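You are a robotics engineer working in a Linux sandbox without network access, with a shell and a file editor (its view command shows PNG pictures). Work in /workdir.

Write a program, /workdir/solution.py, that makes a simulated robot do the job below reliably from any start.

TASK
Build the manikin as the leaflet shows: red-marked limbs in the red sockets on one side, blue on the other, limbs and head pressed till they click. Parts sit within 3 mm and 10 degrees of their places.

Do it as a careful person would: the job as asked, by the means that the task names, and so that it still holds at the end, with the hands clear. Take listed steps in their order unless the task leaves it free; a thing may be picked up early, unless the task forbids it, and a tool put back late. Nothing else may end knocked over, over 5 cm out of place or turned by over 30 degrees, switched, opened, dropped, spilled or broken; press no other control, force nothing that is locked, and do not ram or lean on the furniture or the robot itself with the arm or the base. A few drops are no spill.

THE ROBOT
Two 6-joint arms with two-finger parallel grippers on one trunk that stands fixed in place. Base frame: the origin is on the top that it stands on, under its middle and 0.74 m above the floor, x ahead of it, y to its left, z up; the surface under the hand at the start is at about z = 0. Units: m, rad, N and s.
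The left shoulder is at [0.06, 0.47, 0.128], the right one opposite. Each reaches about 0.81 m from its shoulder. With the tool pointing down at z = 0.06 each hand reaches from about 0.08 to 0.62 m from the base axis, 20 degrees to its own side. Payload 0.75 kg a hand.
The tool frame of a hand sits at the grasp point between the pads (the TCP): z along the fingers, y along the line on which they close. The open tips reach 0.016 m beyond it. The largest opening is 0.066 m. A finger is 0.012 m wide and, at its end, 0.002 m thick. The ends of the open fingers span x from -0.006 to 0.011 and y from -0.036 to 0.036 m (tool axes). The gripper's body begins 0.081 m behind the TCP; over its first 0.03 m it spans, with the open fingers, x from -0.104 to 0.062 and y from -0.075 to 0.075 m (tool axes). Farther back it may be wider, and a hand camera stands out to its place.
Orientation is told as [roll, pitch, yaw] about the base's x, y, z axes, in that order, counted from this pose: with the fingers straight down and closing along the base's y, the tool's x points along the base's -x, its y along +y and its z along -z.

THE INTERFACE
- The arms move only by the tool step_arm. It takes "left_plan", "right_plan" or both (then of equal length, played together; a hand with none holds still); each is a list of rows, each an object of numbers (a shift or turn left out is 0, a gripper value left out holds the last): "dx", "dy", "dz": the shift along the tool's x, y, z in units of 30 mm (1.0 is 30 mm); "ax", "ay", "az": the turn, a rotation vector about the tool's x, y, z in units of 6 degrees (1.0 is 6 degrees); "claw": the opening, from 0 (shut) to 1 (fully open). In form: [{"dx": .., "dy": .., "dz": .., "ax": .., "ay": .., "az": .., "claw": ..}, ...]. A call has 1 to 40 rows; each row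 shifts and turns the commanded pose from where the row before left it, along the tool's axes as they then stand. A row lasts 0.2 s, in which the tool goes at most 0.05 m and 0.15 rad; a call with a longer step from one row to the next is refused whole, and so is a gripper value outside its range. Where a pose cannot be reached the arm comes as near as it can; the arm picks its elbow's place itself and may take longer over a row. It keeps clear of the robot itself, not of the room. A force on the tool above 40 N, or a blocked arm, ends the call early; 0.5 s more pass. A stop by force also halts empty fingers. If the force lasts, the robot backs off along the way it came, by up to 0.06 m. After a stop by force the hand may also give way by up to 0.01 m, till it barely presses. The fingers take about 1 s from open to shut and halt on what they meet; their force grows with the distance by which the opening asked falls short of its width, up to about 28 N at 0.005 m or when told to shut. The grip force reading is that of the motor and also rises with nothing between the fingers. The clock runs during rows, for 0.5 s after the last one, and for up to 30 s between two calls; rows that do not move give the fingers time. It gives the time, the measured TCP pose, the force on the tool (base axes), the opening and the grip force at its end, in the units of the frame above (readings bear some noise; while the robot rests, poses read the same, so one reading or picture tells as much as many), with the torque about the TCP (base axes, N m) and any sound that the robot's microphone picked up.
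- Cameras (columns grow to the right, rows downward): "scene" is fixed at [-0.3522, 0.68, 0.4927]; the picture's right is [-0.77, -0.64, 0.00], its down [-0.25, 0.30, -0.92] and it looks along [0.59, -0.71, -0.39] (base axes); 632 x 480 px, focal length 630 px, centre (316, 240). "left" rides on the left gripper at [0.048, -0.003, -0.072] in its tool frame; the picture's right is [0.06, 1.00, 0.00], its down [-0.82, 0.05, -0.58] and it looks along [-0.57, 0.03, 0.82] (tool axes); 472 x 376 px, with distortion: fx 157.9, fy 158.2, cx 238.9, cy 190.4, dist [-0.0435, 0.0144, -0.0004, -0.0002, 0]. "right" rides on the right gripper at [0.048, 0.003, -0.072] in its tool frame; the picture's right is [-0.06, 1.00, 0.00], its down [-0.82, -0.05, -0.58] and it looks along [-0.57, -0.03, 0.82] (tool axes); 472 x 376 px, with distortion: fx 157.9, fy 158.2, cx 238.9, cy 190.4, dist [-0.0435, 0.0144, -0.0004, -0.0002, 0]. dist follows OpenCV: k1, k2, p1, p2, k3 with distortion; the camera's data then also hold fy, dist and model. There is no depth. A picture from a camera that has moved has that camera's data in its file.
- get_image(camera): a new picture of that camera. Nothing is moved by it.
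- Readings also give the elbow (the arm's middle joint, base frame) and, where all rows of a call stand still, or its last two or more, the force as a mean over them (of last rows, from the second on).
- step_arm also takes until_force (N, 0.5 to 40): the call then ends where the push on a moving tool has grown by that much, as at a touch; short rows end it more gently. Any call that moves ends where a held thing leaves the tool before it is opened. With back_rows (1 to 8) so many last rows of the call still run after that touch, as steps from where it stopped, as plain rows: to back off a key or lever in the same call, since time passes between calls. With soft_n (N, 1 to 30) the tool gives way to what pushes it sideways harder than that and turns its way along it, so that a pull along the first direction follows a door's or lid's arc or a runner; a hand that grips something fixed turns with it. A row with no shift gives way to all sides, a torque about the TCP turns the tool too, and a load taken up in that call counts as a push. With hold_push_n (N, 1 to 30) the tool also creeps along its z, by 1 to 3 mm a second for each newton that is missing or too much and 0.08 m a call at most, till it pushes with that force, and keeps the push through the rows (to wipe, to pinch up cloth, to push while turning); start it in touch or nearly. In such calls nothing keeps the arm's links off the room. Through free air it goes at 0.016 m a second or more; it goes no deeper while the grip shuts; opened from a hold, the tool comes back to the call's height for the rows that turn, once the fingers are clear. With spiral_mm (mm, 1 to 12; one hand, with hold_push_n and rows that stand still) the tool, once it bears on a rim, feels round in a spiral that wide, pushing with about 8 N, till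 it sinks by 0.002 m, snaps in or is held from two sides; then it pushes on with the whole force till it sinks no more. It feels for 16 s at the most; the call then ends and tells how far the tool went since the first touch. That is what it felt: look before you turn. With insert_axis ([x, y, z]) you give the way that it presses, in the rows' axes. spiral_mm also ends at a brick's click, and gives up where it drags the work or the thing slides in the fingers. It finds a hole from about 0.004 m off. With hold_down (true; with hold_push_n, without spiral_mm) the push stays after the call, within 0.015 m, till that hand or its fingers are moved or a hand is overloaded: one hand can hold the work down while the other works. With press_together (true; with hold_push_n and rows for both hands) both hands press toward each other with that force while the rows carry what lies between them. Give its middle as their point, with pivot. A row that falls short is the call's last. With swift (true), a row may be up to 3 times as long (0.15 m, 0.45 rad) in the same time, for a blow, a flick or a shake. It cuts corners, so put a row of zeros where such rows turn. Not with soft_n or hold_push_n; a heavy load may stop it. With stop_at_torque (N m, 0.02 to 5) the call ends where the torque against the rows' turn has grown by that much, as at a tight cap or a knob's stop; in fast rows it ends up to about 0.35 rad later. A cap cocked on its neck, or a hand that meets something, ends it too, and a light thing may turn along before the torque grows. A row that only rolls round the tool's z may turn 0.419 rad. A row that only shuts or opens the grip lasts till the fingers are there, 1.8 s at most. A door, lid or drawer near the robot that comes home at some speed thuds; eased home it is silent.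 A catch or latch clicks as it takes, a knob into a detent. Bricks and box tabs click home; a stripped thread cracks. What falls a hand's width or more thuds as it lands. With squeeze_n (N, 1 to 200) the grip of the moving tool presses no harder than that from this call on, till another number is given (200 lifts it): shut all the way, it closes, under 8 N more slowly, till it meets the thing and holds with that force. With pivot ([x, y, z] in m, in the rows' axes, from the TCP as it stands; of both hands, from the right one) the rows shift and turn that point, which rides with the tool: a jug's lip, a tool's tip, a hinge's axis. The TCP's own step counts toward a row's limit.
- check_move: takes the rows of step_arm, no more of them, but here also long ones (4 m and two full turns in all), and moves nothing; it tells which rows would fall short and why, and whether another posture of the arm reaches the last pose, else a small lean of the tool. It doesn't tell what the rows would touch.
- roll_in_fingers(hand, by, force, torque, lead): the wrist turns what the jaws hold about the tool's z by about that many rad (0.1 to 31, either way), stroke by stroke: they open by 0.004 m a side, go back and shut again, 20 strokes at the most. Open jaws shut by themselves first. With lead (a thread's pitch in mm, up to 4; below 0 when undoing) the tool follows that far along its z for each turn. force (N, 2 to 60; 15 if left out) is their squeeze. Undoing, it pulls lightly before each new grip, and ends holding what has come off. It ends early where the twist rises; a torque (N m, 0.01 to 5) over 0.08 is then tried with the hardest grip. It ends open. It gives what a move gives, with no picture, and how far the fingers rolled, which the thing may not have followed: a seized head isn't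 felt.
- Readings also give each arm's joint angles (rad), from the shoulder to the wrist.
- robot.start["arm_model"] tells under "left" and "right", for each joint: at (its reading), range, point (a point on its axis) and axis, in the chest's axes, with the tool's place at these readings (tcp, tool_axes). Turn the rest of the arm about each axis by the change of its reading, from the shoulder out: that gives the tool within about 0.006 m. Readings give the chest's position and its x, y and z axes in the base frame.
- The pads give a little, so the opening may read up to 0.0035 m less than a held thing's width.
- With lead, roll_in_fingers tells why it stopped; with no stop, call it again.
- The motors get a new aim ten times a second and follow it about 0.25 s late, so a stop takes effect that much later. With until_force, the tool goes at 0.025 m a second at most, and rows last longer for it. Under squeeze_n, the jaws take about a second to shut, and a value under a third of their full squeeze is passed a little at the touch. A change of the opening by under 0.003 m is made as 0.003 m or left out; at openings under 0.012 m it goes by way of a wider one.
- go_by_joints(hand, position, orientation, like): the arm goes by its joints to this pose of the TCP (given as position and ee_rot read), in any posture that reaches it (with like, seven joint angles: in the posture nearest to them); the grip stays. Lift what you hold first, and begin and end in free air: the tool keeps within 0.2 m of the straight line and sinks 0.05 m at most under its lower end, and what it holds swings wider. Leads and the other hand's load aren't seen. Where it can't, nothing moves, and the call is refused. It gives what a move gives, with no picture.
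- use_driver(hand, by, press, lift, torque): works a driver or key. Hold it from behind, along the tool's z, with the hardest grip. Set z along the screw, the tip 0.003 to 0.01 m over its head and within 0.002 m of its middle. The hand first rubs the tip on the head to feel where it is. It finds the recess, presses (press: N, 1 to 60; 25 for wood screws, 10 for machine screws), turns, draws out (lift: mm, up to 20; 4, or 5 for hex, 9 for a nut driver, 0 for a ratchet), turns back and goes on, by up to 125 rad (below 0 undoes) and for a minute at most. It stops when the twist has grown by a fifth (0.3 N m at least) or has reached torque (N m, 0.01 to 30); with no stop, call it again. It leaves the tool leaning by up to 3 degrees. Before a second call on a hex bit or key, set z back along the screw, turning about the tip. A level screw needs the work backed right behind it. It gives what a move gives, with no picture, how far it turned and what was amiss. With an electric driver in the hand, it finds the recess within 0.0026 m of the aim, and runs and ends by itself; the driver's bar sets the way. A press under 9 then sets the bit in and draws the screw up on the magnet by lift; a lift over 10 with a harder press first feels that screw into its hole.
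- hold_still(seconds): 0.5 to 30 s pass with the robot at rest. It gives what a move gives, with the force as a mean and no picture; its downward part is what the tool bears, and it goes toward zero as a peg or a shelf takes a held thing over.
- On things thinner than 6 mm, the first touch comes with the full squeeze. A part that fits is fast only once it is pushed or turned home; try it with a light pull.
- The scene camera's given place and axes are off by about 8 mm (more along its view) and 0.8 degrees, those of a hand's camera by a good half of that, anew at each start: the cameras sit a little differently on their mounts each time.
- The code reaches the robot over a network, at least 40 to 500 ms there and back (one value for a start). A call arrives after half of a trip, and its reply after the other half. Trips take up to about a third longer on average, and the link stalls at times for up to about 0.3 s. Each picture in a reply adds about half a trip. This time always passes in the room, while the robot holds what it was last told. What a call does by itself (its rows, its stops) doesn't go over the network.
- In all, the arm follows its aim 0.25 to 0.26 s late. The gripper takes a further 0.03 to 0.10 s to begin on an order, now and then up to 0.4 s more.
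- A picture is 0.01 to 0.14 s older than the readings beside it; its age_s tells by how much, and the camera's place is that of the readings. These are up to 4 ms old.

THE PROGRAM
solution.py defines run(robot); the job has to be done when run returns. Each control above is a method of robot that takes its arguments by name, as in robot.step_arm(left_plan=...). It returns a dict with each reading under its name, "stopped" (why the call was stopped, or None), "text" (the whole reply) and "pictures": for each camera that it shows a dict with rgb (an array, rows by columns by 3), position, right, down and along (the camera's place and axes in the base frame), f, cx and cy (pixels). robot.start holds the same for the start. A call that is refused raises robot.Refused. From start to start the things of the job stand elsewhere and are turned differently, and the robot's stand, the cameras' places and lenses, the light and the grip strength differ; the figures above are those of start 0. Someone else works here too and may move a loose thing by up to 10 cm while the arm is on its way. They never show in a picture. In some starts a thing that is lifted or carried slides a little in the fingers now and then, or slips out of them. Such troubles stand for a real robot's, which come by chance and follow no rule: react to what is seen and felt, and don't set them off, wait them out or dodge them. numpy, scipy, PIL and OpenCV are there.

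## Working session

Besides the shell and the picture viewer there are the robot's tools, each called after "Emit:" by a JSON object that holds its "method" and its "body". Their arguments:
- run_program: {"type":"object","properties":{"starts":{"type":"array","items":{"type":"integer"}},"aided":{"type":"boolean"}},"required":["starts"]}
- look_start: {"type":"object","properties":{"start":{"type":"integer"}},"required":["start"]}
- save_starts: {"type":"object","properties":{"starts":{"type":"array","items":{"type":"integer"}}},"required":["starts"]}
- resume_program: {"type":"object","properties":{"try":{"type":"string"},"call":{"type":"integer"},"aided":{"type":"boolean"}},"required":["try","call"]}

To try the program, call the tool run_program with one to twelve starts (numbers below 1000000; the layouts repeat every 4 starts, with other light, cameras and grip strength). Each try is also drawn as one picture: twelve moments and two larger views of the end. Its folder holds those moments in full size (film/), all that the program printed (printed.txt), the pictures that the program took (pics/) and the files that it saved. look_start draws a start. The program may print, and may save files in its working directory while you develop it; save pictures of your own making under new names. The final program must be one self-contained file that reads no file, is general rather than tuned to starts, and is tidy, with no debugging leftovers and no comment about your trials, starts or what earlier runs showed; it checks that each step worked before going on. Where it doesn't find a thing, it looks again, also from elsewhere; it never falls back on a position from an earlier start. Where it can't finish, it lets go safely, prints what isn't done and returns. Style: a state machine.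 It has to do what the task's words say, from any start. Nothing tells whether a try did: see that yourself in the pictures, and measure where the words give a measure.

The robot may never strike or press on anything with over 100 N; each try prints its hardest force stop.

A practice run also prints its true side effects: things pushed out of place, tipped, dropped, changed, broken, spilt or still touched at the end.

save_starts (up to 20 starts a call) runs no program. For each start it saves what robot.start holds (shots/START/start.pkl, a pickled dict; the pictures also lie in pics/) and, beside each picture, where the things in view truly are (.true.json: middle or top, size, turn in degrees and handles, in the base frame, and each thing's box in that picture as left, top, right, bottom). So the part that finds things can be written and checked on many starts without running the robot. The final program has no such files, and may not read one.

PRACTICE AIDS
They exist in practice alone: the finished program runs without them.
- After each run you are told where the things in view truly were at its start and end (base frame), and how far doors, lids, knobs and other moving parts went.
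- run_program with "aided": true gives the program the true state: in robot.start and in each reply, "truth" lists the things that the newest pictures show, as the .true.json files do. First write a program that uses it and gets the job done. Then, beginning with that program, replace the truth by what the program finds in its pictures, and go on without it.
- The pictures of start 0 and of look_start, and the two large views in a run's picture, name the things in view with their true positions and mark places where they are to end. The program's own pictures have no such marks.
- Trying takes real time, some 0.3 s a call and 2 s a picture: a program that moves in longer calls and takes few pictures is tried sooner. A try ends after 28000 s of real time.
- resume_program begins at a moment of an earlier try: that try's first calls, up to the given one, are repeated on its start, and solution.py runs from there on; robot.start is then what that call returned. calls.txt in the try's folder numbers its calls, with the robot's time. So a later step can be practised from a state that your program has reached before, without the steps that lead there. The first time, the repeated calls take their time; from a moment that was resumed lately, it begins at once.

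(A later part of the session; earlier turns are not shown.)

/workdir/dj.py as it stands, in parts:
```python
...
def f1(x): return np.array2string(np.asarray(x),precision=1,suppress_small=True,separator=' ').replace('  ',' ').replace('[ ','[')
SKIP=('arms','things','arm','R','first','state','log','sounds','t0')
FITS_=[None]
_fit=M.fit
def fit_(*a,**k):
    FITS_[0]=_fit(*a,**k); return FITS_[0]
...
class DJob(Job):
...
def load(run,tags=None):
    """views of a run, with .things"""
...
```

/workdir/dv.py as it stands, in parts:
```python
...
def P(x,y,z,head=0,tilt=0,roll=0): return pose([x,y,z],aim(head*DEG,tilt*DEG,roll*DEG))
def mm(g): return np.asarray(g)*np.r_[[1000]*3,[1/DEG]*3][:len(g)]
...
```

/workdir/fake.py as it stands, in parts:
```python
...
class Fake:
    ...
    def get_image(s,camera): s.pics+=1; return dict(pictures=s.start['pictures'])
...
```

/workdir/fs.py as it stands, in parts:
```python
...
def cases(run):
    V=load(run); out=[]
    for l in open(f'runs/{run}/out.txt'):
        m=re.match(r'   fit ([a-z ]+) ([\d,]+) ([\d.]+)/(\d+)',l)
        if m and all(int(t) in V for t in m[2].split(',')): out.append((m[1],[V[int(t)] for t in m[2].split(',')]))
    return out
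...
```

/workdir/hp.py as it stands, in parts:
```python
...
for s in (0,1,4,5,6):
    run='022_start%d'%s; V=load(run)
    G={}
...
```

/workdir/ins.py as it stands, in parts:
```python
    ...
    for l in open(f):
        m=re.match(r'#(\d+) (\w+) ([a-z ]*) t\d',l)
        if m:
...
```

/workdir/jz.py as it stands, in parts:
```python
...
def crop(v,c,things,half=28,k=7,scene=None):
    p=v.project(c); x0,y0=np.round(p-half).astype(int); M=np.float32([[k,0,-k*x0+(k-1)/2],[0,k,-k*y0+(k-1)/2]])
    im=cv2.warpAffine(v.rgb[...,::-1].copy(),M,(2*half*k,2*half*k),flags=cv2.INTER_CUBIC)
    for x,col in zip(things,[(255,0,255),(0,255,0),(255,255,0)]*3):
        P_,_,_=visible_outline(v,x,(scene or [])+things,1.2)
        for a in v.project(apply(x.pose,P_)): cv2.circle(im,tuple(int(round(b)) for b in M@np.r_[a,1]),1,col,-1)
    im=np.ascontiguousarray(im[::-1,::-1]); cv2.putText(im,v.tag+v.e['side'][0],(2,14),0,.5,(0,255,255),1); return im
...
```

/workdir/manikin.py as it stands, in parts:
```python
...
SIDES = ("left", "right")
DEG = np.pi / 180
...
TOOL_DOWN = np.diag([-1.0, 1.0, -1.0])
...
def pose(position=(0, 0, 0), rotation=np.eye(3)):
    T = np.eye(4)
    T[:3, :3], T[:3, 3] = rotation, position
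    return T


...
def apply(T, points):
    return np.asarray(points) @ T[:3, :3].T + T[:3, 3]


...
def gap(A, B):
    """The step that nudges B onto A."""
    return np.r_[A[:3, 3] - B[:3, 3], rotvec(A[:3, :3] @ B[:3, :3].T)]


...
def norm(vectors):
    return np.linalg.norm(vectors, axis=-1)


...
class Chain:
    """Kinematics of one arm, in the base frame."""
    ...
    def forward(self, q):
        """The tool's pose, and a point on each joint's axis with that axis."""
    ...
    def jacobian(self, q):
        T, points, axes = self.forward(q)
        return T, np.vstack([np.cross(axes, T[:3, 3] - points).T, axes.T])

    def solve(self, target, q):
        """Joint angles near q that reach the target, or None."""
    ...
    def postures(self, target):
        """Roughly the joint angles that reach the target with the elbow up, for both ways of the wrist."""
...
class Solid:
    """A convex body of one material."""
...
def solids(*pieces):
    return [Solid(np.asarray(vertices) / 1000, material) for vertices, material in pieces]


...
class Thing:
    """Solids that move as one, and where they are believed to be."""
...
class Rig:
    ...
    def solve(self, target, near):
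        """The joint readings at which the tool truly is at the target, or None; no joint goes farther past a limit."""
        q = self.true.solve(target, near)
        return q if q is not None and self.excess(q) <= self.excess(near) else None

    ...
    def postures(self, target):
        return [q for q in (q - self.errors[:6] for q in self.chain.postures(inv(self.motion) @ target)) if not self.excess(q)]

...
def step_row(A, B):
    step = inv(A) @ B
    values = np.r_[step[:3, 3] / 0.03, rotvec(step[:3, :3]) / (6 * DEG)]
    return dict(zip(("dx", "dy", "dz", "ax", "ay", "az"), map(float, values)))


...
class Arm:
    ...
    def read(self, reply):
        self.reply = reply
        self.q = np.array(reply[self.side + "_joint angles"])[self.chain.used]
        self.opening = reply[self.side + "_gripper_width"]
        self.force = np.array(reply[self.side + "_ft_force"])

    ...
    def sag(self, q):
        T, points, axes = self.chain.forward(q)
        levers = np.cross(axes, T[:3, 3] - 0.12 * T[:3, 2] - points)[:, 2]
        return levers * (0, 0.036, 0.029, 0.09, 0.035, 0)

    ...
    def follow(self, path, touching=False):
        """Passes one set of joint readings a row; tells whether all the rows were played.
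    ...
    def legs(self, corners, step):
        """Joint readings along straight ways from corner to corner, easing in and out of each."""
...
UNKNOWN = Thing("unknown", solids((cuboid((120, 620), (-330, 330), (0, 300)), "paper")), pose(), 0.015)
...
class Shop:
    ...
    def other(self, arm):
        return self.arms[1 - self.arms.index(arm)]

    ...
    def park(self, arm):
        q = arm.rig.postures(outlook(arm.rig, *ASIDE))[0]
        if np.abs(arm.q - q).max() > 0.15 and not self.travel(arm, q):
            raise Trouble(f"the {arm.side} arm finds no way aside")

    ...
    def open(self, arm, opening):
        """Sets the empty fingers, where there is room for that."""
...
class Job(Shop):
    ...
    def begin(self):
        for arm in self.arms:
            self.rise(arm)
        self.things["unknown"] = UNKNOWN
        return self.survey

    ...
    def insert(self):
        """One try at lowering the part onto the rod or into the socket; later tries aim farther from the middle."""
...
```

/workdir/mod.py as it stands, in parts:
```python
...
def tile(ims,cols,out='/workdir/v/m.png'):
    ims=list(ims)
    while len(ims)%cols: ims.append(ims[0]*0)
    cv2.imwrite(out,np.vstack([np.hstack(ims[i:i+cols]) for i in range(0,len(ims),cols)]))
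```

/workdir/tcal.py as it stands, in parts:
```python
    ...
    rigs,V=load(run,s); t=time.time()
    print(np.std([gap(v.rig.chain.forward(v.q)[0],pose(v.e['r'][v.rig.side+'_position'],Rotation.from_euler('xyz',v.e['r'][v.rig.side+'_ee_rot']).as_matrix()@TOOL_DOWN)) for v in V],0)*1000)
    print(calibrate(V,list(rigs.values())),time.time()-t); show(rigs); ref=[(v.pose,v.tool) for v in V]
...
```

View /workdir/v/m.png

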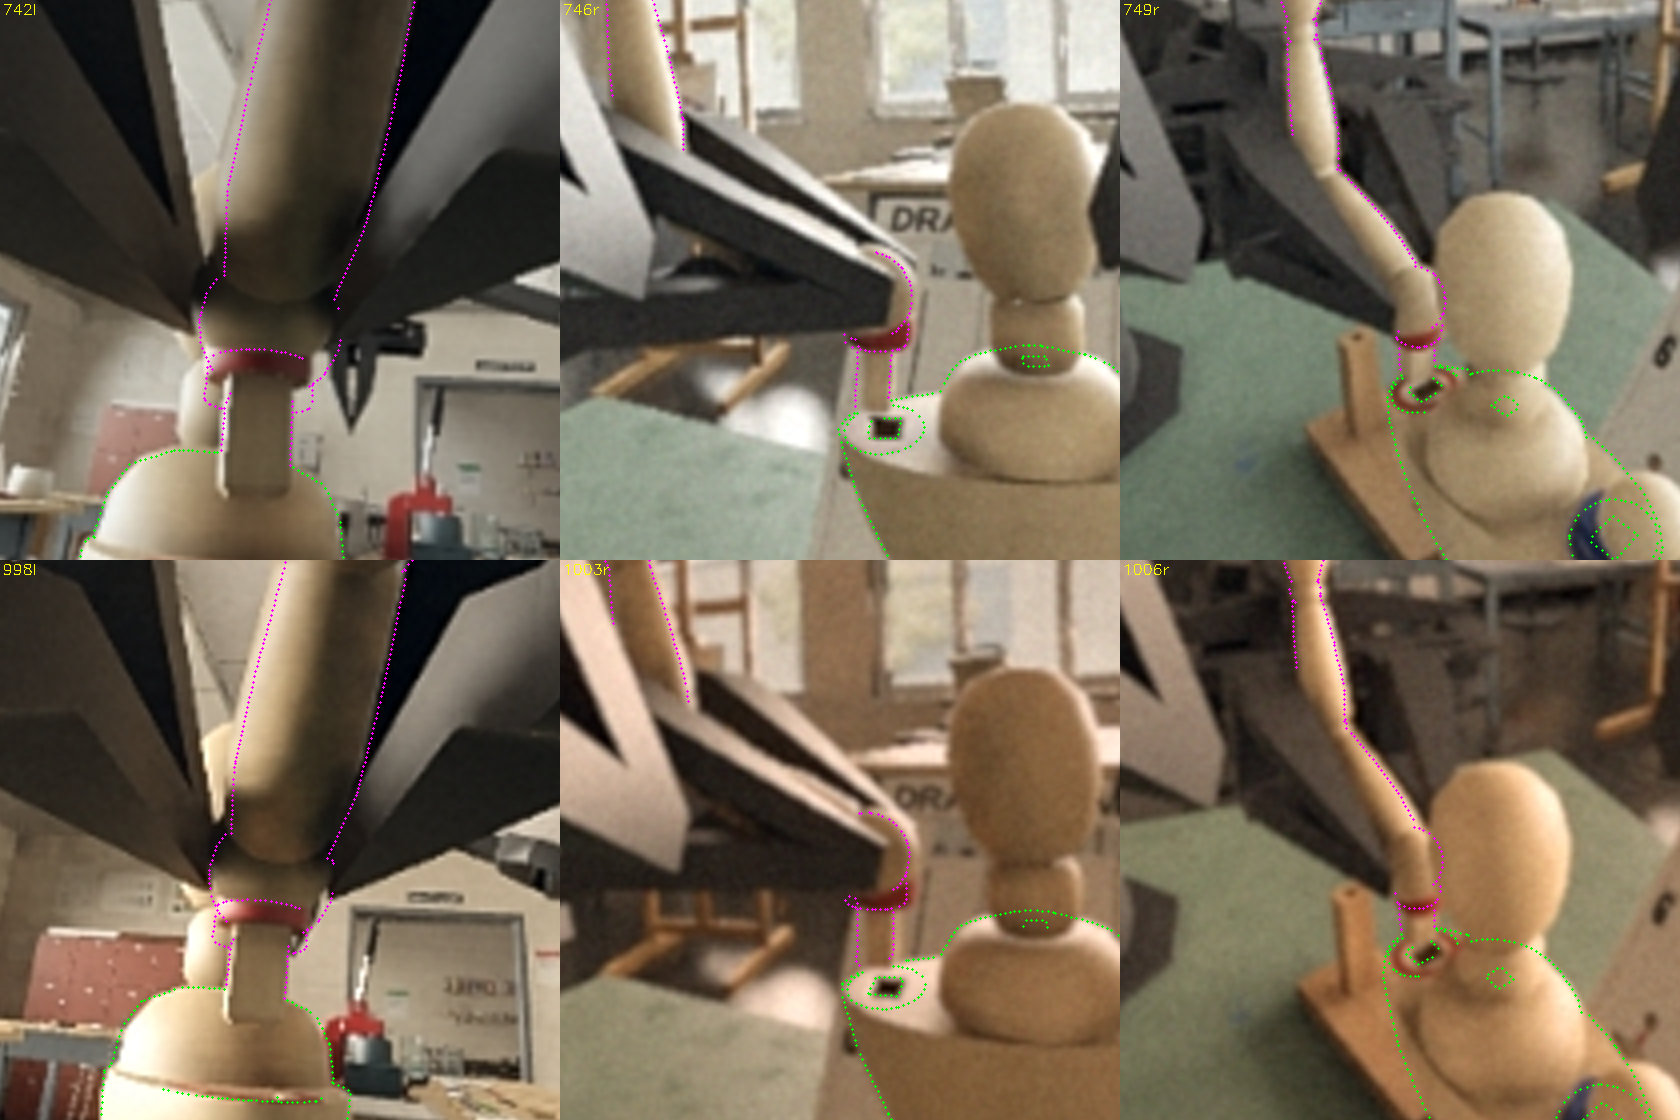

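```bash
cd /workdir && export OMP_NUM_THREADS=1 && cat > az3.py <<'EOF'
from jz import *
ims=[]
half,k=int(sys.argv[2]),int(sys.argv[3])
for a in sys.argv[4:]:
    run,name,tags=a.split(':'); name=name.replace('_',' '); tags=[int(x) for x in tags.split(',')]; V=load(run,tags)
    for t in tags:
        v=V[t]; A=v.things[name]; d=norm(A.pose[:3,3]-v.pose[:3,3]); h=int(half*.1/d); 
        im=crop(v,apply(A.pose,(0,0,-.002)),[Thing('x',[Solid(x.vertices,'m%d'%i) for i,x in enumerate(A.solids[:3])],A.pose)],half=h,k=max(2,round(half*k/h)))
        ims.append(cv2.resize(im,(2*half*k,2*half*k)))
tile(ims,int(sys.argv[1]))
EOF
grep -E "fit (red|blue) arm [0-9]+,[0-9]+,[0-9]+ " runs/022_start[0246]/out.txt | cut -c1-150;  python az3.py 5 28 6 022_start5:red_arm:733,742,746,749,753
```

```text
runs/022_start0/out.txt:   fit blue arm 807,811,815 0.31/207 [-1.4 3.7 -0.6 14.2 1.1 4.9] vs truth [-0.5 -0.3 2.6] yaw -0 tilt 14.1/15
runs/022_start0/out.txt:   fit red arm 874,879,883 0.32/296 [0.1 -3.5 0.7 -6.5 0.1 0.1] vs truth [-0.7 0.1 1.2] yaw -0 tilt 6.8/8
runs/022_start2/out.txt:   fit blue arm 729,733,736 0.32/250 [1.8 1.6 -3.1 0.1 1.4 0.8] vs truth [0.2 1. 0.3] yaw -2 tilt 1.1/2
runs/022_start2/out.txt:   fit red arm 809,813,816 0.28/286 [-2. -1.2 -2.5 1.6 -1.2 -1.2] vs truth [0.2 1.3 0. ] yaw 0 tilt 2.8/2
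runs/022_start4/out.txt:   fit blue arm 866,870,874 0.32/215 [-4.4 1.2 -1.9 11.9 1.4 5. ] vs truth [-1. -0.7 1.7] yaw -0 tilt 11.6/12
runs/022_start4/out.txt:   fit red arm 959,964,968 0.27/295 [0.4 -0.6 -2.5 -2.6 -1.2 -1.4] vs truth [-0.6 -0.4 1.9] yaw -1 tilt 3.0/4
runs/022_start6/out.txt:   fit blue arm 624,627,630 0.36/213 [0.1 -0.2 -4.6 0.  1.1 0.5] vs truth [0.3 0.2 -1.2] yaw -2 tilt 0.9/2
runs/022_start6/out.txt:   fit red arm 682,686,690 0.26/307 [1.7 -1.9 2.2 -2.9 0.9 1. ] vs truth [-1.1 0.6 0.1] yaw 1 tilt 2.8/4
```

```bash
cd /workdir && export OMP_NUM_THREADS=1 && python az3.py 5 26 7 022_start0:red_arm:874,879,883 022_start2:red_arm:809,813 022_start0:blue_arm:807,811,815 022_start6:blue_arm:627,630
```

```text
(no output)
```

View /workdir/v/m.png

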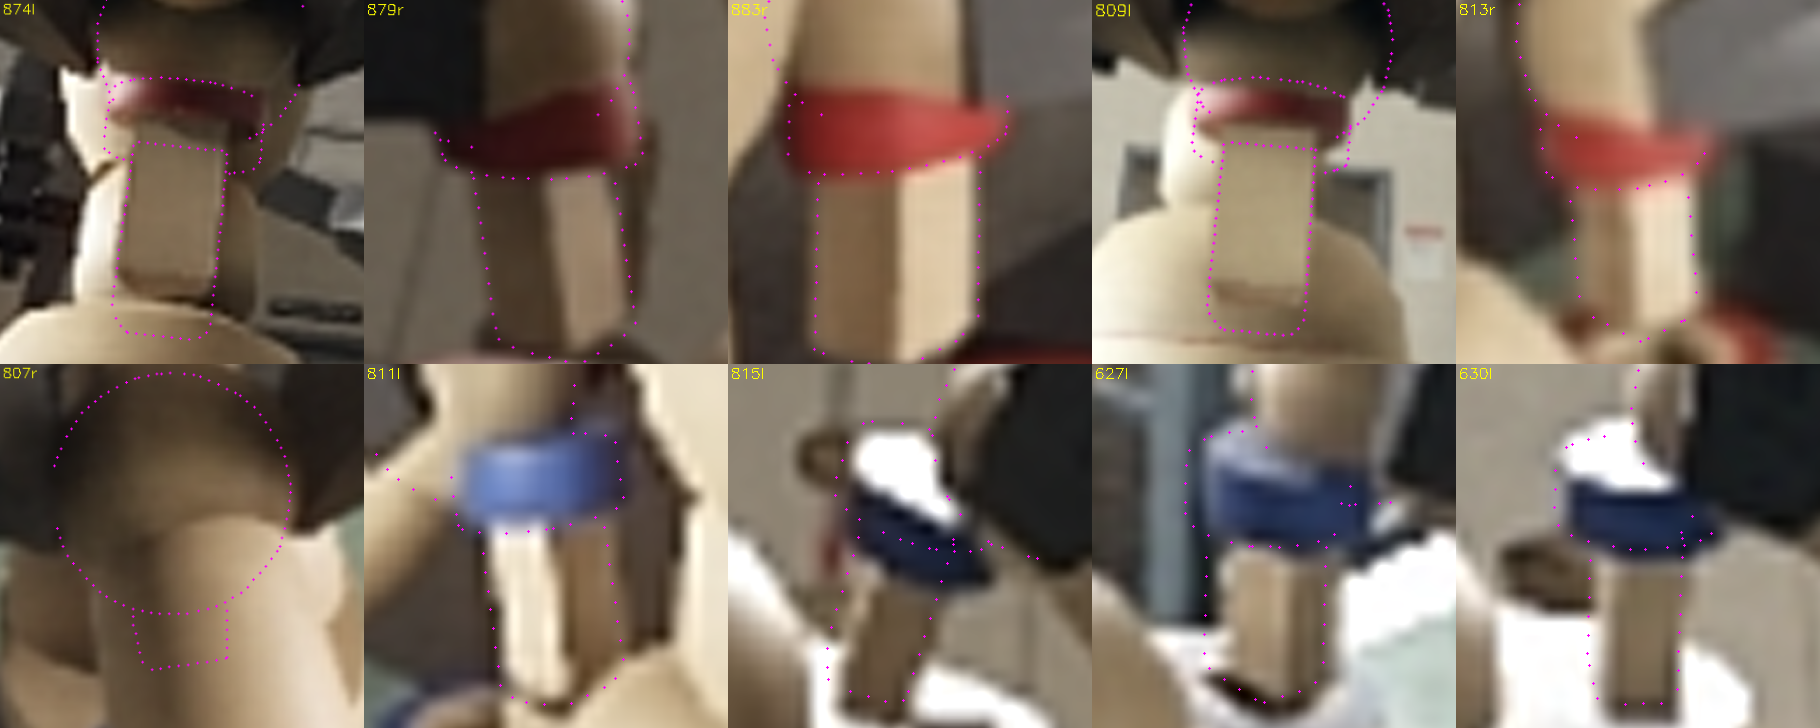

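```bash
cd /workdir && export OMP_NUM_THREADS=1 && cat > /tmp/c.py <<'EOF'
import sys; sys.path.insert(0,'/workdir')
from dj import *
import re,glob
for s in (0,1,2,4,5,6):
    run='022_start%d'%s; L=open(f'runs/{run}/out.txt').read().split('\n'); prev=None
    for l in L:
        m=re.match(r'#(\d+) (\w+) ([a-z ]*) t\d',l)
        if not m: continue
        if m[2]=='insert' and prev=='align':
            ck=pickle.load(open(f'runs/{run}/ck/{m[1]}.pkl','rb')); i=ck['arm']; side=SIDES[i]; a,b=ck['arms'][i]['reply'],ck['arms'][1-i]['reply']
            print(s,m[1],m[3],side,f1(1000*np.subtract(b[side+'_position'],a[side+'_position'])),end=' | ')
        prev=m[2]
    print()
EOF
python /tmp/c.py | cut -c1-700
```

```text
0 108 red leg left [-2.2 -0.5 -1.9] | 0 167 blue leg left [1.5 1.9 -2.1] | 0 269 pelvis right [-0.3 -0.6 -0.1] | 0 357 waist left [-1.3 0.8 -0.5] | 0 422 chest left [-1.2 0.5 -0.5] | 0 490 neck left [-0.6 -1.1 -1.4] | 0 552 head left [-1. -0.4 -3.3] | 0 626 head left [0. -0.7 1.4] | 0 693 head left [0.4 -0.8 2. ] | 0 815 blue arm right [-0.9 0.4 -3.5] | 0 883 red arm left [-0.6 0.2 -3.6] | 
1 113 red leg left [-2.9 -1.2 -2.7] | 1 183 blue leg left [0.5 0.6 1.8] | 1 293 pelvis left [-0.5 -0.1 -3. ] | 1 347 pelvis left [-0.2 -1.2 1.5] | 1 411 waist right [-1.7 0.  1.6] | 1 474 chest left [0.9 0.1 -3. ] | 1 540 neck left [-1.4 0.8 1.6] | 1 680 head left [-0.2 -1.2 -4. ] | 1 819 blue arm right [-0.7 0.5 -2.9] | 1 1006 red arm left [-1.3 0. -3.9] | 
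2 113 red leg left [-1.6 -0.1 -2.7] | 2 204 blue leg right [1.1 -0.6 -1.8] | 2 267 pelvis left [0.9 -0.2 -3.7] | 2 331 waist left [-0.4 -0.4 -3.8] | 2 401 chest left [-1.3 0.9 1.8] | 2 478 neck right [1.1 0.3 0.6] | 2 533 head right [-1. -0.3 0. ] | 2 736 blue arm right [-0.5 0.2 -2.3] | 2 816 red arm left [-1.3 -0.1 -3. ] | 
4 109 red leg left [-1.9 0.2 -2.4] | 4 170 blue leg left [0.9 0.4 -2.5] | 4 231 pelvis right [1. -0.2 -2.7] | 4 293 waist left [-0.9 -0.5 -3.3] | 4 456 chest right [-1.1 0.7 -1.8] | 4 521 neck left [-0.1 -0.3 -2.5] | 4 577 head left [-0.6 -0.7 0.2] | 4 657 head left [0. -1.1 1.5] | 4 736 head left [0.2 -0.6 1.3] | 4 800 head left [1. -0.2 1.2] | 4 874 blue arm right [-0.8 0.1 -3.8] | 4 968 red arm left [-1.3 0.1 -3.9] | 
5 110 red leg left [-1.6 -0.2 -2.4] | 5 169 blue leg left [0.6 0.8 0. ] | 5 232 pelvis left [-0.6 0. -1.7] | 5 296 waist right [1.2 -0.1 -4.1] | 5 355 chest left [0. -0.3 -2.4] | 5 414 neck right [-1.8 -0.4 1.3] | 5 495 head left [-0.6 -0.4 -1.8] | 5 565 head left [0.8 -0.3 0. ] | 5 662 blue arm right [-1.7 0.  0.3] | 5 749 red arm left [-1.2 -0.1 -2.7] | 
6 109 red leg left [-1.7 -0.2 -2.4] | 6 164 blue leg right [0.7 -0.9 -2.2] | 6 229 pelvis left [-0.7 -1. -3.4] | 6 296 waist left [0.1 0.1 -2. ] | 6 366 chest left [-0.9 -0.1 0.2] | 6 427 neck right [-0.8 -0.7 0.9] | 6 480 head right [-2. -0.5 1.8] | 6 552 head right [1. 0.2 0.7] | 6 630 blue arm right [-0.6 -0.5 -0.7] | 6 690 red arm left [0.2 0.4 -3.3] | 
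```

```bash
cd /workdir; ls runs/022_start0 | head; sed -n 870,886p runs/022_start0/calls.txt | cut -c1-200; ls runs/022_start0/pics | sed -n 200,206p; python - <<'EOF'
import json,glob
f=sorted(glob.glob('/workdir/runs/022_start0/pics/*.json'))[-3]; print(f,open(f).read()[:900])
import pickle
ck=pickle.load(open('/workdir/runs/022_start0/ck/883.pkl','rb')); print(ck['arms'][0]['reply']['text'])
EOF
```

```text
calls.txt
ck
film
film.png
log.pkl
out.txt
pics
printed.txt
solution.py
870 1333.9 s get_image
871 1334.2 s get_image
872 1337.4 s step_arm
873 1338.7 s step_arm
874 1338.9 s get_image
875 1340.5 s step_arm
876 1349.5 s step_arm
877 1352.0 s step_arm
878 1353.0 s step_arm
879 1353.2 s get_image
880 1362.3 s step_arm
881 1364.3 s step_arm
882 1365.2 s step_arm
883 1365.4 s get_image
884 1368.9 s step_arm
885 1370.0 s step_arm
886 1371.1 s step_arm
369_left.png
370_right.json
370_right.png
372_left.json
372_left.png
373_right.json
373_right.png
/workdir/runs/022_start0/pics/964_right.json {"position": [0.3137, 0.0222, 0.3227], "right": [-0.9694, -0.2428, 0.0373], "down": [0.0261, 0.0492, 0.9984], "along": [-0.2442, 0.9688, -0.0414], "f": 157.9, "cx": 238.9, "cy": 190.4, "fy": 158.2, "dist": [-0.0435, 0.0144, -0.0004, -0.0002, 0], "model": "radial", "age_s": 0.129}
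time: 1338.7
left_position: [0.2201, 0.1223, 0.2943]
left_ee_rot: [-1.173, -1.503, -0.405]
left_ft_force: [3.1, -0.8, 3.3]
left_moment: [0.04, 0.07, -0.03]
left_gripper_width: 0.0184
left_grasp_force: 27.8
left_joint angles: [0.742, -0.363, 0.0, 2.382, -1.227, -0.909, 1.075]
left_elbow: [0.0219, 0.5039, 0.43]
right_position: [0.3579, -0.4921, 0.3481]
right_ee_rot: [-0.002, -0.169, 1.738]
right_ft_force: [0.8, 0.5, 0.4]
right_moment: [0.03, 0.02, -0.08]
right_gripper_width: 0.0241
right_grasp_force: 0.0
right_joint angles: [-0.182, -0.098, 0.0, 1.285, 0.176, 2.005, -1.848]
right_elbow: [0.0889, -0.475, 0.4319]
left joints allow a turn about the tool's z of: [4.014, -1.92]
chest position: [-0.0, 0.0001, 0.1281]
chest axes: [[1.0, 0.0, 0.0], [0.0, 1.0, 0.0], [0.0, 0.0, 1.0]]
```

```bash
cd /workdir && cat > solution.py <<'EOF'
import sys; sys.path.insert(0,'/workdir')
from dj import *
def run(robot):
    sys.stdout=open('out.txt','w',buffering=1)
    p0=np.array(robot.start['left_position'] if 'left_position' in robot.start else [0.2201,0.1223,0.2943])
    def say(tag,r): print(tag,r.get('time'),f1(1000*(np.array(r['left_position'])-p0)) if 'left_position' in r else list(r),r.get('left_ft_force'))
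    for i in range(2):
        time.sleep(3); say('img',robot.get_image(camera='left'))
    for i in range(3): say('still',robot.hold_still(seconds=3))
    for i in range(3): say('right still',robot.step_arm(right_plan=[{}]*5))
    for i in range(4): say('right move',robot.step_arm(right_plan=[{'dx':.3*(-1)**i}]*5))
    for d in (1,1,-1,-1,-1,1):
        say('left dx %d'%d,robot.step_arm(left_plan=[{'dx':.1*d},{}]))
        for i in range(2): say('  still',robot.hold_still(seconds=1))
        for i in range(2): say('  still',robot.hold_still(seconds=5))
        for i in range(2): say('  right move',robot.step_arm(right_plan=[{'dx':.3*(-1)**i}]*5))
EOF
```

```text
(no output)
```

Emit:
{"method": "resume_program", "body": {"try": "022_start0", "call": 873}}

```text
start 0: the program ran to its end; ended at 1484 s after 54 calls; force stops 0; side effects: mk arm red is still touched; picture: runs/023_start0/film.png
truly, at the start (base frame, m): manikin stand middle [0.22, 0.08, 0.149], turned -89.0 degrees; manikin pelvis middle [0.131, -0.045, 0.016], turned -117.0 degrees; manikin waist ball middle [0.079, 0.071, 0.009], turned -81.0 degrees; manikin chest middle [0.04, 0.226, 0.029], turned -58.0 degrees; manikin neck middle [0.156, -0.145, 0.008], turned -112.0 degrees; straight manikin leg middle [0.27, 0.218, 0.084], turned -85.0 degrees; bent manikin leg middle [0.244, -0.094, 0.084], turned -91.0 degrees; raised manikin arm middle [0.261, 0.333, 0.15], turned -85.0 degrees; hanging manikin arm middle [0.235, -0.216, 0.07], turned -91.0 degrees; manikin head middle [0.047, -0.185, 0.02], turned -123.0 degrees; leaflet middle [0.485, 0.155, 0.133], turned -88.0 degrees; limb holder middle [0.242, -0.151, 0.053], turned -91.0 degrees; limb holder middle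 [0.268, 0.263, 0.053], turned -85.0 degrees
truly, at the end (base frame, m): manikin stand middle [0.22, 0.08, 0.149], turned -89.0 degrees; manikin pelvis middle [0.22, 0.08, 0.177], turned -89.0 degrees; manikin waist ball middle [0.221, 0.08, 0.202], turned -58.0 degrees; manikin chest middle [0.22, 0.08, 0.24], turned -89.0 degrees; manikin neck middle [0.22, 0.08, 0.277], turned -86.0 degrees; straight manikin leg middle [0.214, 0.099, 0.084], turned -89.0 degrees; bent manikin leg middle [0.21, 0.054, 0.084], turned -91.0 degrees; raised manikin arm middle [0.215, 0.144, 0.317], turned -90.0 degrees; hanging manikin arm middle [0.215, 0.021, 0.219], turned -89.0 degrees; manikin head middle [0.22, 0.08, 0.304], turned -110.0 degrees; limb holder middle [0.266, 0.266, 0.053], turned -84.0 degrees; leaflet middle [0.485, 0.155, 0.133], turned -88.0 degrees; limb holder middle [0.242, -0.152, 0.053], turned -92.0 degrees; ink pad middle [0.065, -0.72, 0.147], turned -90.0 degrees
```

```bash
cd /workdir && cat runs/023_start0/out.txt
```

```text
img None ['stopped', 'text', 'taken', 'pictures'] None
img None ['stopped', 'text', 'taken', 'pictures'] None
still 1348.9 [-0.1 0.2 -2.6] [1.6, -1.1, 0.9]
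still 1352.6 [-0.3 0.2 -3. ] [1.0, 0.1, 0.5]
still 1356.3 [-0.3 0.3 -3.3] [1.3, -0.5, 1.1]
right still 1358.1 [-0.3 0.3 -3.4] [-0.2, 0.5, 0.3]
right still 1359.8 [-0.3 0.3 -3.5] [0.5, 0.4, 0.1]
right still 1361.5 [-0.4 0.3 -3.5] [0.1, 1.0, 0.0]
right move 1363.2 [-0.4 0.3 -3.5] [0.7, 0.9, 0.2]
right move 1364.9 [-0.4 0.2 -3.5] [0.6, 0.7, -0.3]
right move 1366.6 [-0.5 0.2 -3.5] [0.9, 0.2, 0.1]
right move 1368.3 [-0.5 0.2 -3.6] [0.7, 0.3, -0.1]
left dx 1 1369.4 [-0.5 0.4 -3.7] [2.3, -1.7, 4.3]
  still 1371.1 [-0.5 0.5 -4.1] [2.2, -1.0, 3.2]
  still 1372.8 [-0.6 0.6 -4.4] [1.6, -1.1, 3.4]
  still 1378.4 [-1.2 0.6 -5.2] [1.2, 0.3, 2.3]
  still 1384.1 [-1.4 0.6 -5.6] [1.1, 0.4, 1.6]
  right move 1385.8 [-1.5 0.7 -5.7] [0.3, 0.1, 1.7]
  right move 1387.5 [-1.6 0.7 -5.8] [0.0, 0.6, 1.1]
left dx 1 1388.6 [-1.7 0.6 -5.4] [0.2, -0.3, 4.5]
  still 1390.2 [-1.8 0.7 -5.8] [-0.3, -0.4, 5.0]
  still 1391.9 [-1.7 0.8 -6.4] [-0.4, -0.5, 4.3]
  still 1397.6 [-1.9 0.9 -7.5] [0.1, -0.2, 3.8]
  still 1403.3 [-2.  0.9 -8.1] [0.1, 0.0, 1.9]
  right move 1405.0 [-2.  0.9 -8.3] [-0.1, 1.0, 0.8]
  right move 1406.7 [-2.  0.9 -8.4] [-0.6, 0.4, 1.2]
left dx -1 1407.7 [-2.2 1.1 -8.9] [-1.8, 1.3, -3.6]
  still 1409.4 [-2.1 1. -8.7] [-2.0, 0.8, -2.8]
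  still 1411.1 [-2.  1. -8.5] [-0.7, 1.2, -3.0]
  still 1416.8 [-1.6 0.7 -7.9] [-0.4, 0.5, -3.1]
  still 1422.4 [-1.6 0.7 -7.6] [0.2, -1.2, -1.4]
  right move 1424.1 [-1.6 0.7 -7.6] [-0.2, -0.3, -1.0]
  right move 1425.8 [-1.6 0.7 -7.6] [0.7, 0.3, -1.8]
left dx -1 1427.0 [-1.9 0.7 -8.7] [1.0, -0.2, -5.2]
  still 1428.7 [-1.8 0.7 -8.3] [0.8, -0.6, -3.9]
  still 1430.3 [-1.9 0.7 -8.1] [1.4, -0.7, -4.7]
  still 1436.0 [-1.7 0.5 -7.2] [0.7, -0.5, -3.2]
  still 1441.7 [-1.7 0.6 -6.5] [0.3, -1.3, -2.9]
  right move 1443.4 [-1.7 0.6 -6.4] [0.5, -1.4, -1.2]
  right move 1445.1 [-1.7 0.6 -6.2] [1.1, -1.5, -1.7]
left dx -1 1446.2 [-0.8 0.6 -7.1] [1.2, 0.0, -5.3]
  still 1447.9 [-0.8 0.5 -6.7] [1.0, 0.2, -5.5]
  still 1449.6 [-1.  0.3 -6.5] [1.3, -0.3, -4.9]
  still 1455.5 [-1.  0.2 -5.4] [1.2, -0.3, -4.0]
  still 1461.2 [-1.1 -0.1 -4.7] [0.9, -0.2, -3.2]
  right move 1462.9 [-1.1 -0.1 -4.5] [2.4, -1.4, -4.5]
  right move 1464.6 [-1.2 -0.1 -4.3] [1.9, -1.6, -2.9]
left dx 1 1465.7 [-1.4 0.1 -3.7] [1.4, -1.2, 2.5]
  still 1467.4 [-1.5 0.1 -3.9] [1.6, -0.1, 2.2]
  still 1469.0 [-1.6 0.2 -4.1] [2.4, -0.9, 2.1]
  still 1474.8 [-2.1 0.4 -3.9] [-1.0, -0.2, 1.2]
  still 1480.4 [-2.1 0.5 -4.1] [-1.3, 0.3, 1.1]
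  right move 1482.1 [-2.1 0.5 -4.1] [0.8, -0.3, 1.0]
  right move 1483.8 [-2.1 0.5 -4.2] [0.3, 0.5, 0.7]
```

```bash
cd /workdir && export OMP_NUM_THREADS=1 && python - <<'EOF'
from dj import *
import glob
E=[];D=[]
for f in glob.glob('runs/022_start0/ck/*.pkl'):
    ck=pickle.load(open(f,'rb'))
    for i,side in enumerate(SIDES):
        ch=Chain(ck['start'],side); r=ck['arms'][i]['reply']; q=np.array(r[side+'_joint angles'])[ch.used]
        T=pose(r[side+'_position'],Rotation.from_euler('xyz',r[side+'_ee_rot']).as_matrix()@TOOL_DOWN)
        E.append(mm(gap(T,ch.forward(q)[0]))); D.append((ch.solve(T,q)-q)*1000)
print(np.mean(E,0),np.std(E,0)); print(np.mean(D,0),np.std(D,0),np.abs(D).max(0))
EOF
cat > solution.py <<'EOF'
import sys; sys.path.insert(0,'/workdir')
from dj import *
def run(robot):
    j=DJob(robot); j.begin(); rng=np.random.default_rng(1); out=[]
    for a,T in ((j.arms[0],P(.24,.2,.36,-90,85)),(j.arms[1],P(.26,-.12,.36,60,40))):
        j.park(j.other(a)); j.things.pop('unknown',0); q0=a.rig.postures(T)[0]; j.things['unknown']=UNKNOWN
        a.follow(a.legs([a.q,q0],.03)); ch=a.chain; s=a.side
        def ex(r): return ch.solve(pose(r[s+'_position'],Rotation.from_euler('xyz',r[s+'_ee_rot']).as_matrix()@TOOL_DOWN),a.q)
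        base=a.q+a.sag(a.q); u=np.zeros(6); L=[]
        def note(r): L.append((r['time'],u.copy(),ex(r),np.r_[r[s+'_ft_force'],r[s+'_moment']]))
        note(a.reply)
        for k in range(6): note(robot.hold_still(seconds=6))
        for k in range(70):
            if k%14==13:
                for i in range(3): note(robot.hold_still(seconds=5))
            v=np.clip(u+rng.normal(size=6)*DEG*rng.choice([.15,.5]),-1.5*DEG,1.5*DEG)
            r=robot.step_arm(**{s+'_plan':[step_row(ch.forward(base+u)[0],ch.forward(base+v)[0]),{}]}); u=v; note(r)
        out.append((s,L,ch.jacobian(a.q)[1])); a.read(r); a.goal=a.q
    pickle.dump(out,open('id.pkl','wb'))
EOF
```

```text
[-0.   -0.01 -0.07 -0.    0.01 -0.  ] [0.25 0.21 0.33 0.06 0.05 0.06]
[ 0.    0.05  0.16 -0.24  0.16  0.18] [0.61 0.9  1.12 1.43 1.1  1.3 ] [2.23 2.89 6.79 4.19 4.21 4.87]
```

Emit:
{"method": "run_program", "body": {"starts": [0,5,6]}}

```text
start 0: the program ran to its end; ended at 432 s after 188 calls; force stops 0; side effects: none; picture: runs/024_start0/film.png
truly, at the start (base frame, m): manikin stand middle [0.22, 0.08, 0.149], turned -89.0 degrees; manikin pelvis middle [0.131, -0.045, 0.016], turned -117.0 degrees; manikin waist ball middle [0.079, 0.071, 0.009], turned -81.0 degrees; manikin chest middle [0.04, 0.226, 0.029], turned -58.0 degrees; manikin neck middle [0.156, -0.145, 0.008], turned -112.0 degrees; straight manikin leg middle [0.27, 0.218, 0.084], turned -85.0 degrees; bent manikin leg middle [0.244, -0.094, 0.084], turned -91.0 degrees; raised manikin arm middle [0.261, 0.333, 0.15], turned -85.0 degrees; hanging manikin arm middle [0.235, -0.216, 0.07], turned -91.0 degrees; manikin head middle [0.047, -0.185, 0.02], turned -123.0 degrees; leaflet middle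 [0.485, 0.155, 0.133], turned -88.0 degrees; limb holder middle [0.242, -0.151, 0.053], turned -91.0 degrees; limb holder middle [0.268, 0.263, 0.053], turned -85.0 degrees
truly, at the end (base frame, m): manikin stand middle [0.22, 0.08, 0.149], turned -89.0 degrees; manikin pelvis middle [0.131, -0.045, 0.016], turned -117.0 degrees; manikin waist ball middle [0.079, 0.071, 0.009], turned -81.0 degrees; manikin chest middle [0.04, 0.226, 0.029], turned -58.0 degrees; manikin neck middle [0.156, -0.145, 0.008], turned -112.0 degrees; straight manikin leg middle [0.27, 0.218, 0.084], turned -85.0 degrees; bent manikin leg middle [0.244, -0.094, 0.084], turned -91.0 degrees; raised manikin arm middle [0.261, 0.333, 0.15], turned -85.0 degrees; hanging manikin arm middle [0.235, -0.216, 0.07], turned -91.0 degrees; manikin head middle [0.047, -0.185, 0.02], turned -123.0 degrees; limb holder middle [0.242, -0.151, 0.053], turned -91.0 degrees; limb holder middle [0.268, 0.263, 0.053], turned -85.0 degrees; leaflet middle [0.485, 0.155, 0.133], turned -88.0 degrees

start 5: the program ran to its end; ended at 420 s after 188 calls; force stops 0; side effects: none; picture: runs/024_start5/film.png
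truly, at the start (base frame, m): manikin stand middle [0.299, 0.053, 0.149], turned -72.0 degrees; manikin pelvis middle [0.15, 0.027, 0.016], turned -83.0 degrees; manikin chest middle [0.039, 0.165, 0.029], turned -53.0 degrees; manikin neck middle [0.131, -0.047, 0.008], turned -103.0 degrees; straight manikin leg middle [0.332, 0.247, 0.084], turned -69.0 degrees; bent manikin leg middle [0.338, -0.088, 0.084], turned -121.0 degrees; raised manikin arm middle [0.293, 0.356, 0.15], turned -69.0 degrees; hanging manikin arm middle [0.267, -0.188, 0.07], turned -121.0 degrees; manikin head middle [0.048, -0.128, 0.02], turned -117.0 degrees; limb holder middle [0.306, -0.135, 0.053], turned -121.0 degrees; leaflet middle [0.532, 0.031, 0.133], turned -88.0 degrees; limb holder middle [0.318, 0.29, 0.053], turned -69.0 degrees
truly, at the end (base frame, m): manikin stand middle [0.299, 0.053, 0.149], turned -72.0 degrees; manikin pelvis middle [0.15, 0.027, 0.016], turned -83.0 degrees; manikin chest middle [0.039, 0.165, 0.029], turned -53.0 degrees; manikin neck middle [0.131, -0.047, 0.008], turned -103.0 degrees; straight manikin leg middle [0.332, 0.247, 0.084], turned -69.0 degrees; bent manikin leg middle [0.338, -0.088, 0.084], turned -121.0 degrees; raised manikin arm middle [0.293, 0.356, 0.15], turned -69.0 degrees; hanging manikin arm middle [0.267, -0.188, 0.07], turned -121.0 degrees; manikin head middle [0.048, -0.128, 0.02], turned -117.0 degrees; limb holder middle [0.306, -0.135, 0.053], turned -121.0 degrees; limb holder middle [0.318, 0.29, 0.053], turned -69.0 degrees; leaflet middle [0.532, 0.031, 0.133], turned -88.0 degrees

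start 6: the program ran to its end; ended at 432 s after 188 calls; force stops 0; side effects: none; picture: runs/024_start6/film.png
truly, at the start (base frame, m): manikin stand middle [0.24, -0.018, 0.149], turned -97.0 degrees; manikin pelvis middle [0.111, -0.026, 0.016], turned -107.0 degrees; manikin waist ball middle [0.105, 0.062, 0.009], turned -103.0 degrees; manikin chest middle [0.016, 0.186, 0.029], turned -102.0 degrees; manikin neck middle [0.025, -0.164, 0.008], turned -94.0 degrees; straight manikin leg middle [0.206, 0.203, 0.084], turned -107.0 degrees; bent manikin leg middle [0.232, -0.179, 0.084], turned -103.0 degrees; raised manikin arm middle [0.242, 0.313, 0.15], turned -107.0 degrees; hanging manikin arm middle [0.197, -0.297, 0.07], turned -103.0 degrees; manikin head middle [0.032, -0.23, 0.02], turned -91.0 degrees; limb holder middle [0.222, 0.245, 0.053], turned -107.0 degrees; limb holder middle [0.218, -0.235, 0.053], turned -103.0 degrees; leaflet middle [0.443, 0.067, 0.133], turned -92.0 degrees
truly, at the end (base frame, m): manikin stand middle [0.24, -0.018, 0.149], turned -97.0 degrees; manikin pelvis middle [0.111, -0.026, 0.016], turned -107.0 degrees; manikin waist ball middle [0.105, 0.062, 0.009], turned -103.0 degrees; manikin chest middle [0.016, 0.186, 0.029], turned -102.0 degrees; manikin neck middle [0.025, -0.164, 0.008], turned -94.0 degrees; straight manikin leg middle [0.206, 0.203, 0.084], turned -107.0 degrees; bent manikin leg middle [0.232, -0.179, 0.084], turned -103.0 degrees; raised manikin arm middle [0.242, 0.313, 0.15], turned -107.0 degrees; hanging manikin arm middle [0.197, -0.297, 0.07], turned -103.0 degrees; manikin head middle [0.032, -0.23, 0.02], turned -91.0 degrees; limb holder middle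 [0.218, -0.235, 0.053], turned -103.0 degrees; leaflet middle [0.443, 0.067, 0.133], turned -92.0 degrees; limb holder middle [0.222, 0.245, 0.053], turned -107.0 degrees
```

```bash
cd /workdir && export OMP_NUM_THREADS=1 && cat > idf.py <<'EOF'
from dj import *
from scipy.optimize import least_squares
def simj(p,t,u,q0):
    band,T,b,fast=p; q=q0; out=[q]
    for k in range(1,len(t)):
        dt=t[k]-t[k-1]; a=u[k]+b; lead=a-q
        if abs(lead)>band: q=q+np.sign(lead)*(abs(lead)-band)*fast
        q=q+(a-q)*(1-np.exp(-dt/T)); out.append(q)
    return np.array(out)
for s in (0,5,6):
    for side,L,J in pickle.load(open(f'runs/024_start{s}/id.pkl','rb')):
        t,u,q,F=(np.array(c) for c in zip(*L)); q=(q-q[6])/DEG; u=u/DEG; R=[]
        for j in range(6):
            r=least_squares(lambda p:simj(p,t,u[:,j],q[0,j])-q[:,j],[.3,10,0,1],bounds=([0,.3,-2,.3],[2,200,2,1.5]),loss='soft_l1',f_scale=.05); R.append(np.r_[r.x,np.std(r.fun)])
        R=np.array(R); print(s,side,'band',R[:,0],'T',R[:,1].round(0),'fast',R[:,3],'rms',R[:,4])
        tau=F@J; lead=u+R[:,2]-q; print('     K',np.array([np.polyfit(lead[:,j]*DEG,-tau[:,j],1)[0] for j in range(6)]).round(0),'first rest',(q[6]-q[0]))
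t,u,q,F=(np.array(c) for c in zip(*L))
im=np.full((900,1500,3),255,np.uint8)
for j in range(6):
    for y,c in (((u[:,j]/DEG+R[j,2]),(0,0,255)),((q[:,j]-q[6,j])/DEG,(0,0,0)),(simj(R[j,:4],t,u[:,j]/DEG,(q[0,j]-q[6,j])/DEG),(0,180,0))):
        cv2.polylines(im,[np.c_[np.arange(len(t))*16,75+150*j-y*45].astype(np.int32)],False,c,1,cv2.LINE_AA)
cv2.imwrite('v/m.png',im)
EOF
python idf.py
```

```text
0 left band [0.26 0.18 0.5  0.17 0.09 0.17] T [ 57.  20.  34. 200.   6. 200.] fast [0.76 0.84 0.93 0.76 0.75 0.54] rms [0.14 0.11 0.1  0.13 0.22 0.19]
     K [ 61. 114. 142.  -1.  54.   7.] first rest [-0.23 -0.31  0.51  0.14 -0.17 -0.08]
0 right band [0.12 0.35 0.59 0.12 0.08 0.29] T [ 33.  55.  14. 200. 200.   3.] fast [0.77 0.88 1.14 1.05 0.78 0.45] rms [0.07 0.09 0.15 0.19 0.15 0.18]
     K [ 58.  70. 156.  12.  42.  12.] first rest [ 0.17 -0.35  0.18 -0.1  -0.05  0.21]
5 left band [0.22 0.07 0.31 0.14 0.01 0.35] T [ 69. 200.  37.  41.  95.   1.] fast [1.02 0.32 0.72 0.8  0.59 0.57] rms [0.1  0.13 0.12 0.14 0.17 0.15]
     K [ 57.  97. 127.  26.  45.   6.] first rest [-0.21 -0.16  0.18  0.14 -0.07 -0.09]
5 right band [0.35 0.37 0.39 0.16 0.07 0.2 ] T [  5.  40.  27.  35. 200.  10.] fast [1.14 0.92 0.76 1.2  0.77 0.92] rms [0.12 0.1  0.18 0.19 0.18 0.18]
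     K [ 44.  45. 193.  25.  38.   6.] first rest [ 0.27 -0.39  0.47 -0.11 -0.18  0.17]
6 left band [0.3  0.13 0.31 0.27 1.44 0.07] T [176. 143.  27.   7.   1.  11.] fast [0.94 0.41 0.98 1.14 0.79 0.72] rms [0.16 0.1  0.09 0.15 0.24 0.19]
     K [ 61. 109. 162.  33.  11.   4.] first rest [ 0.17 -0.2   0.3   0.16  0.01 -0.16]
6 right band [0.36 0.37 0.7  0.24 0.14 0.38] T [13. 48.  8.  3.  1.  2.] fast [1.22 0.92 1.5  1.2  1.03 1.21] rms [0.14 0.09 0.13 0.25 0.16 0.22]
     K [ 50.  83. 207.  20.  13.   8.] first rest [ 0.2  -0.29  0.16 -0.06 -0.03  0.09]
```

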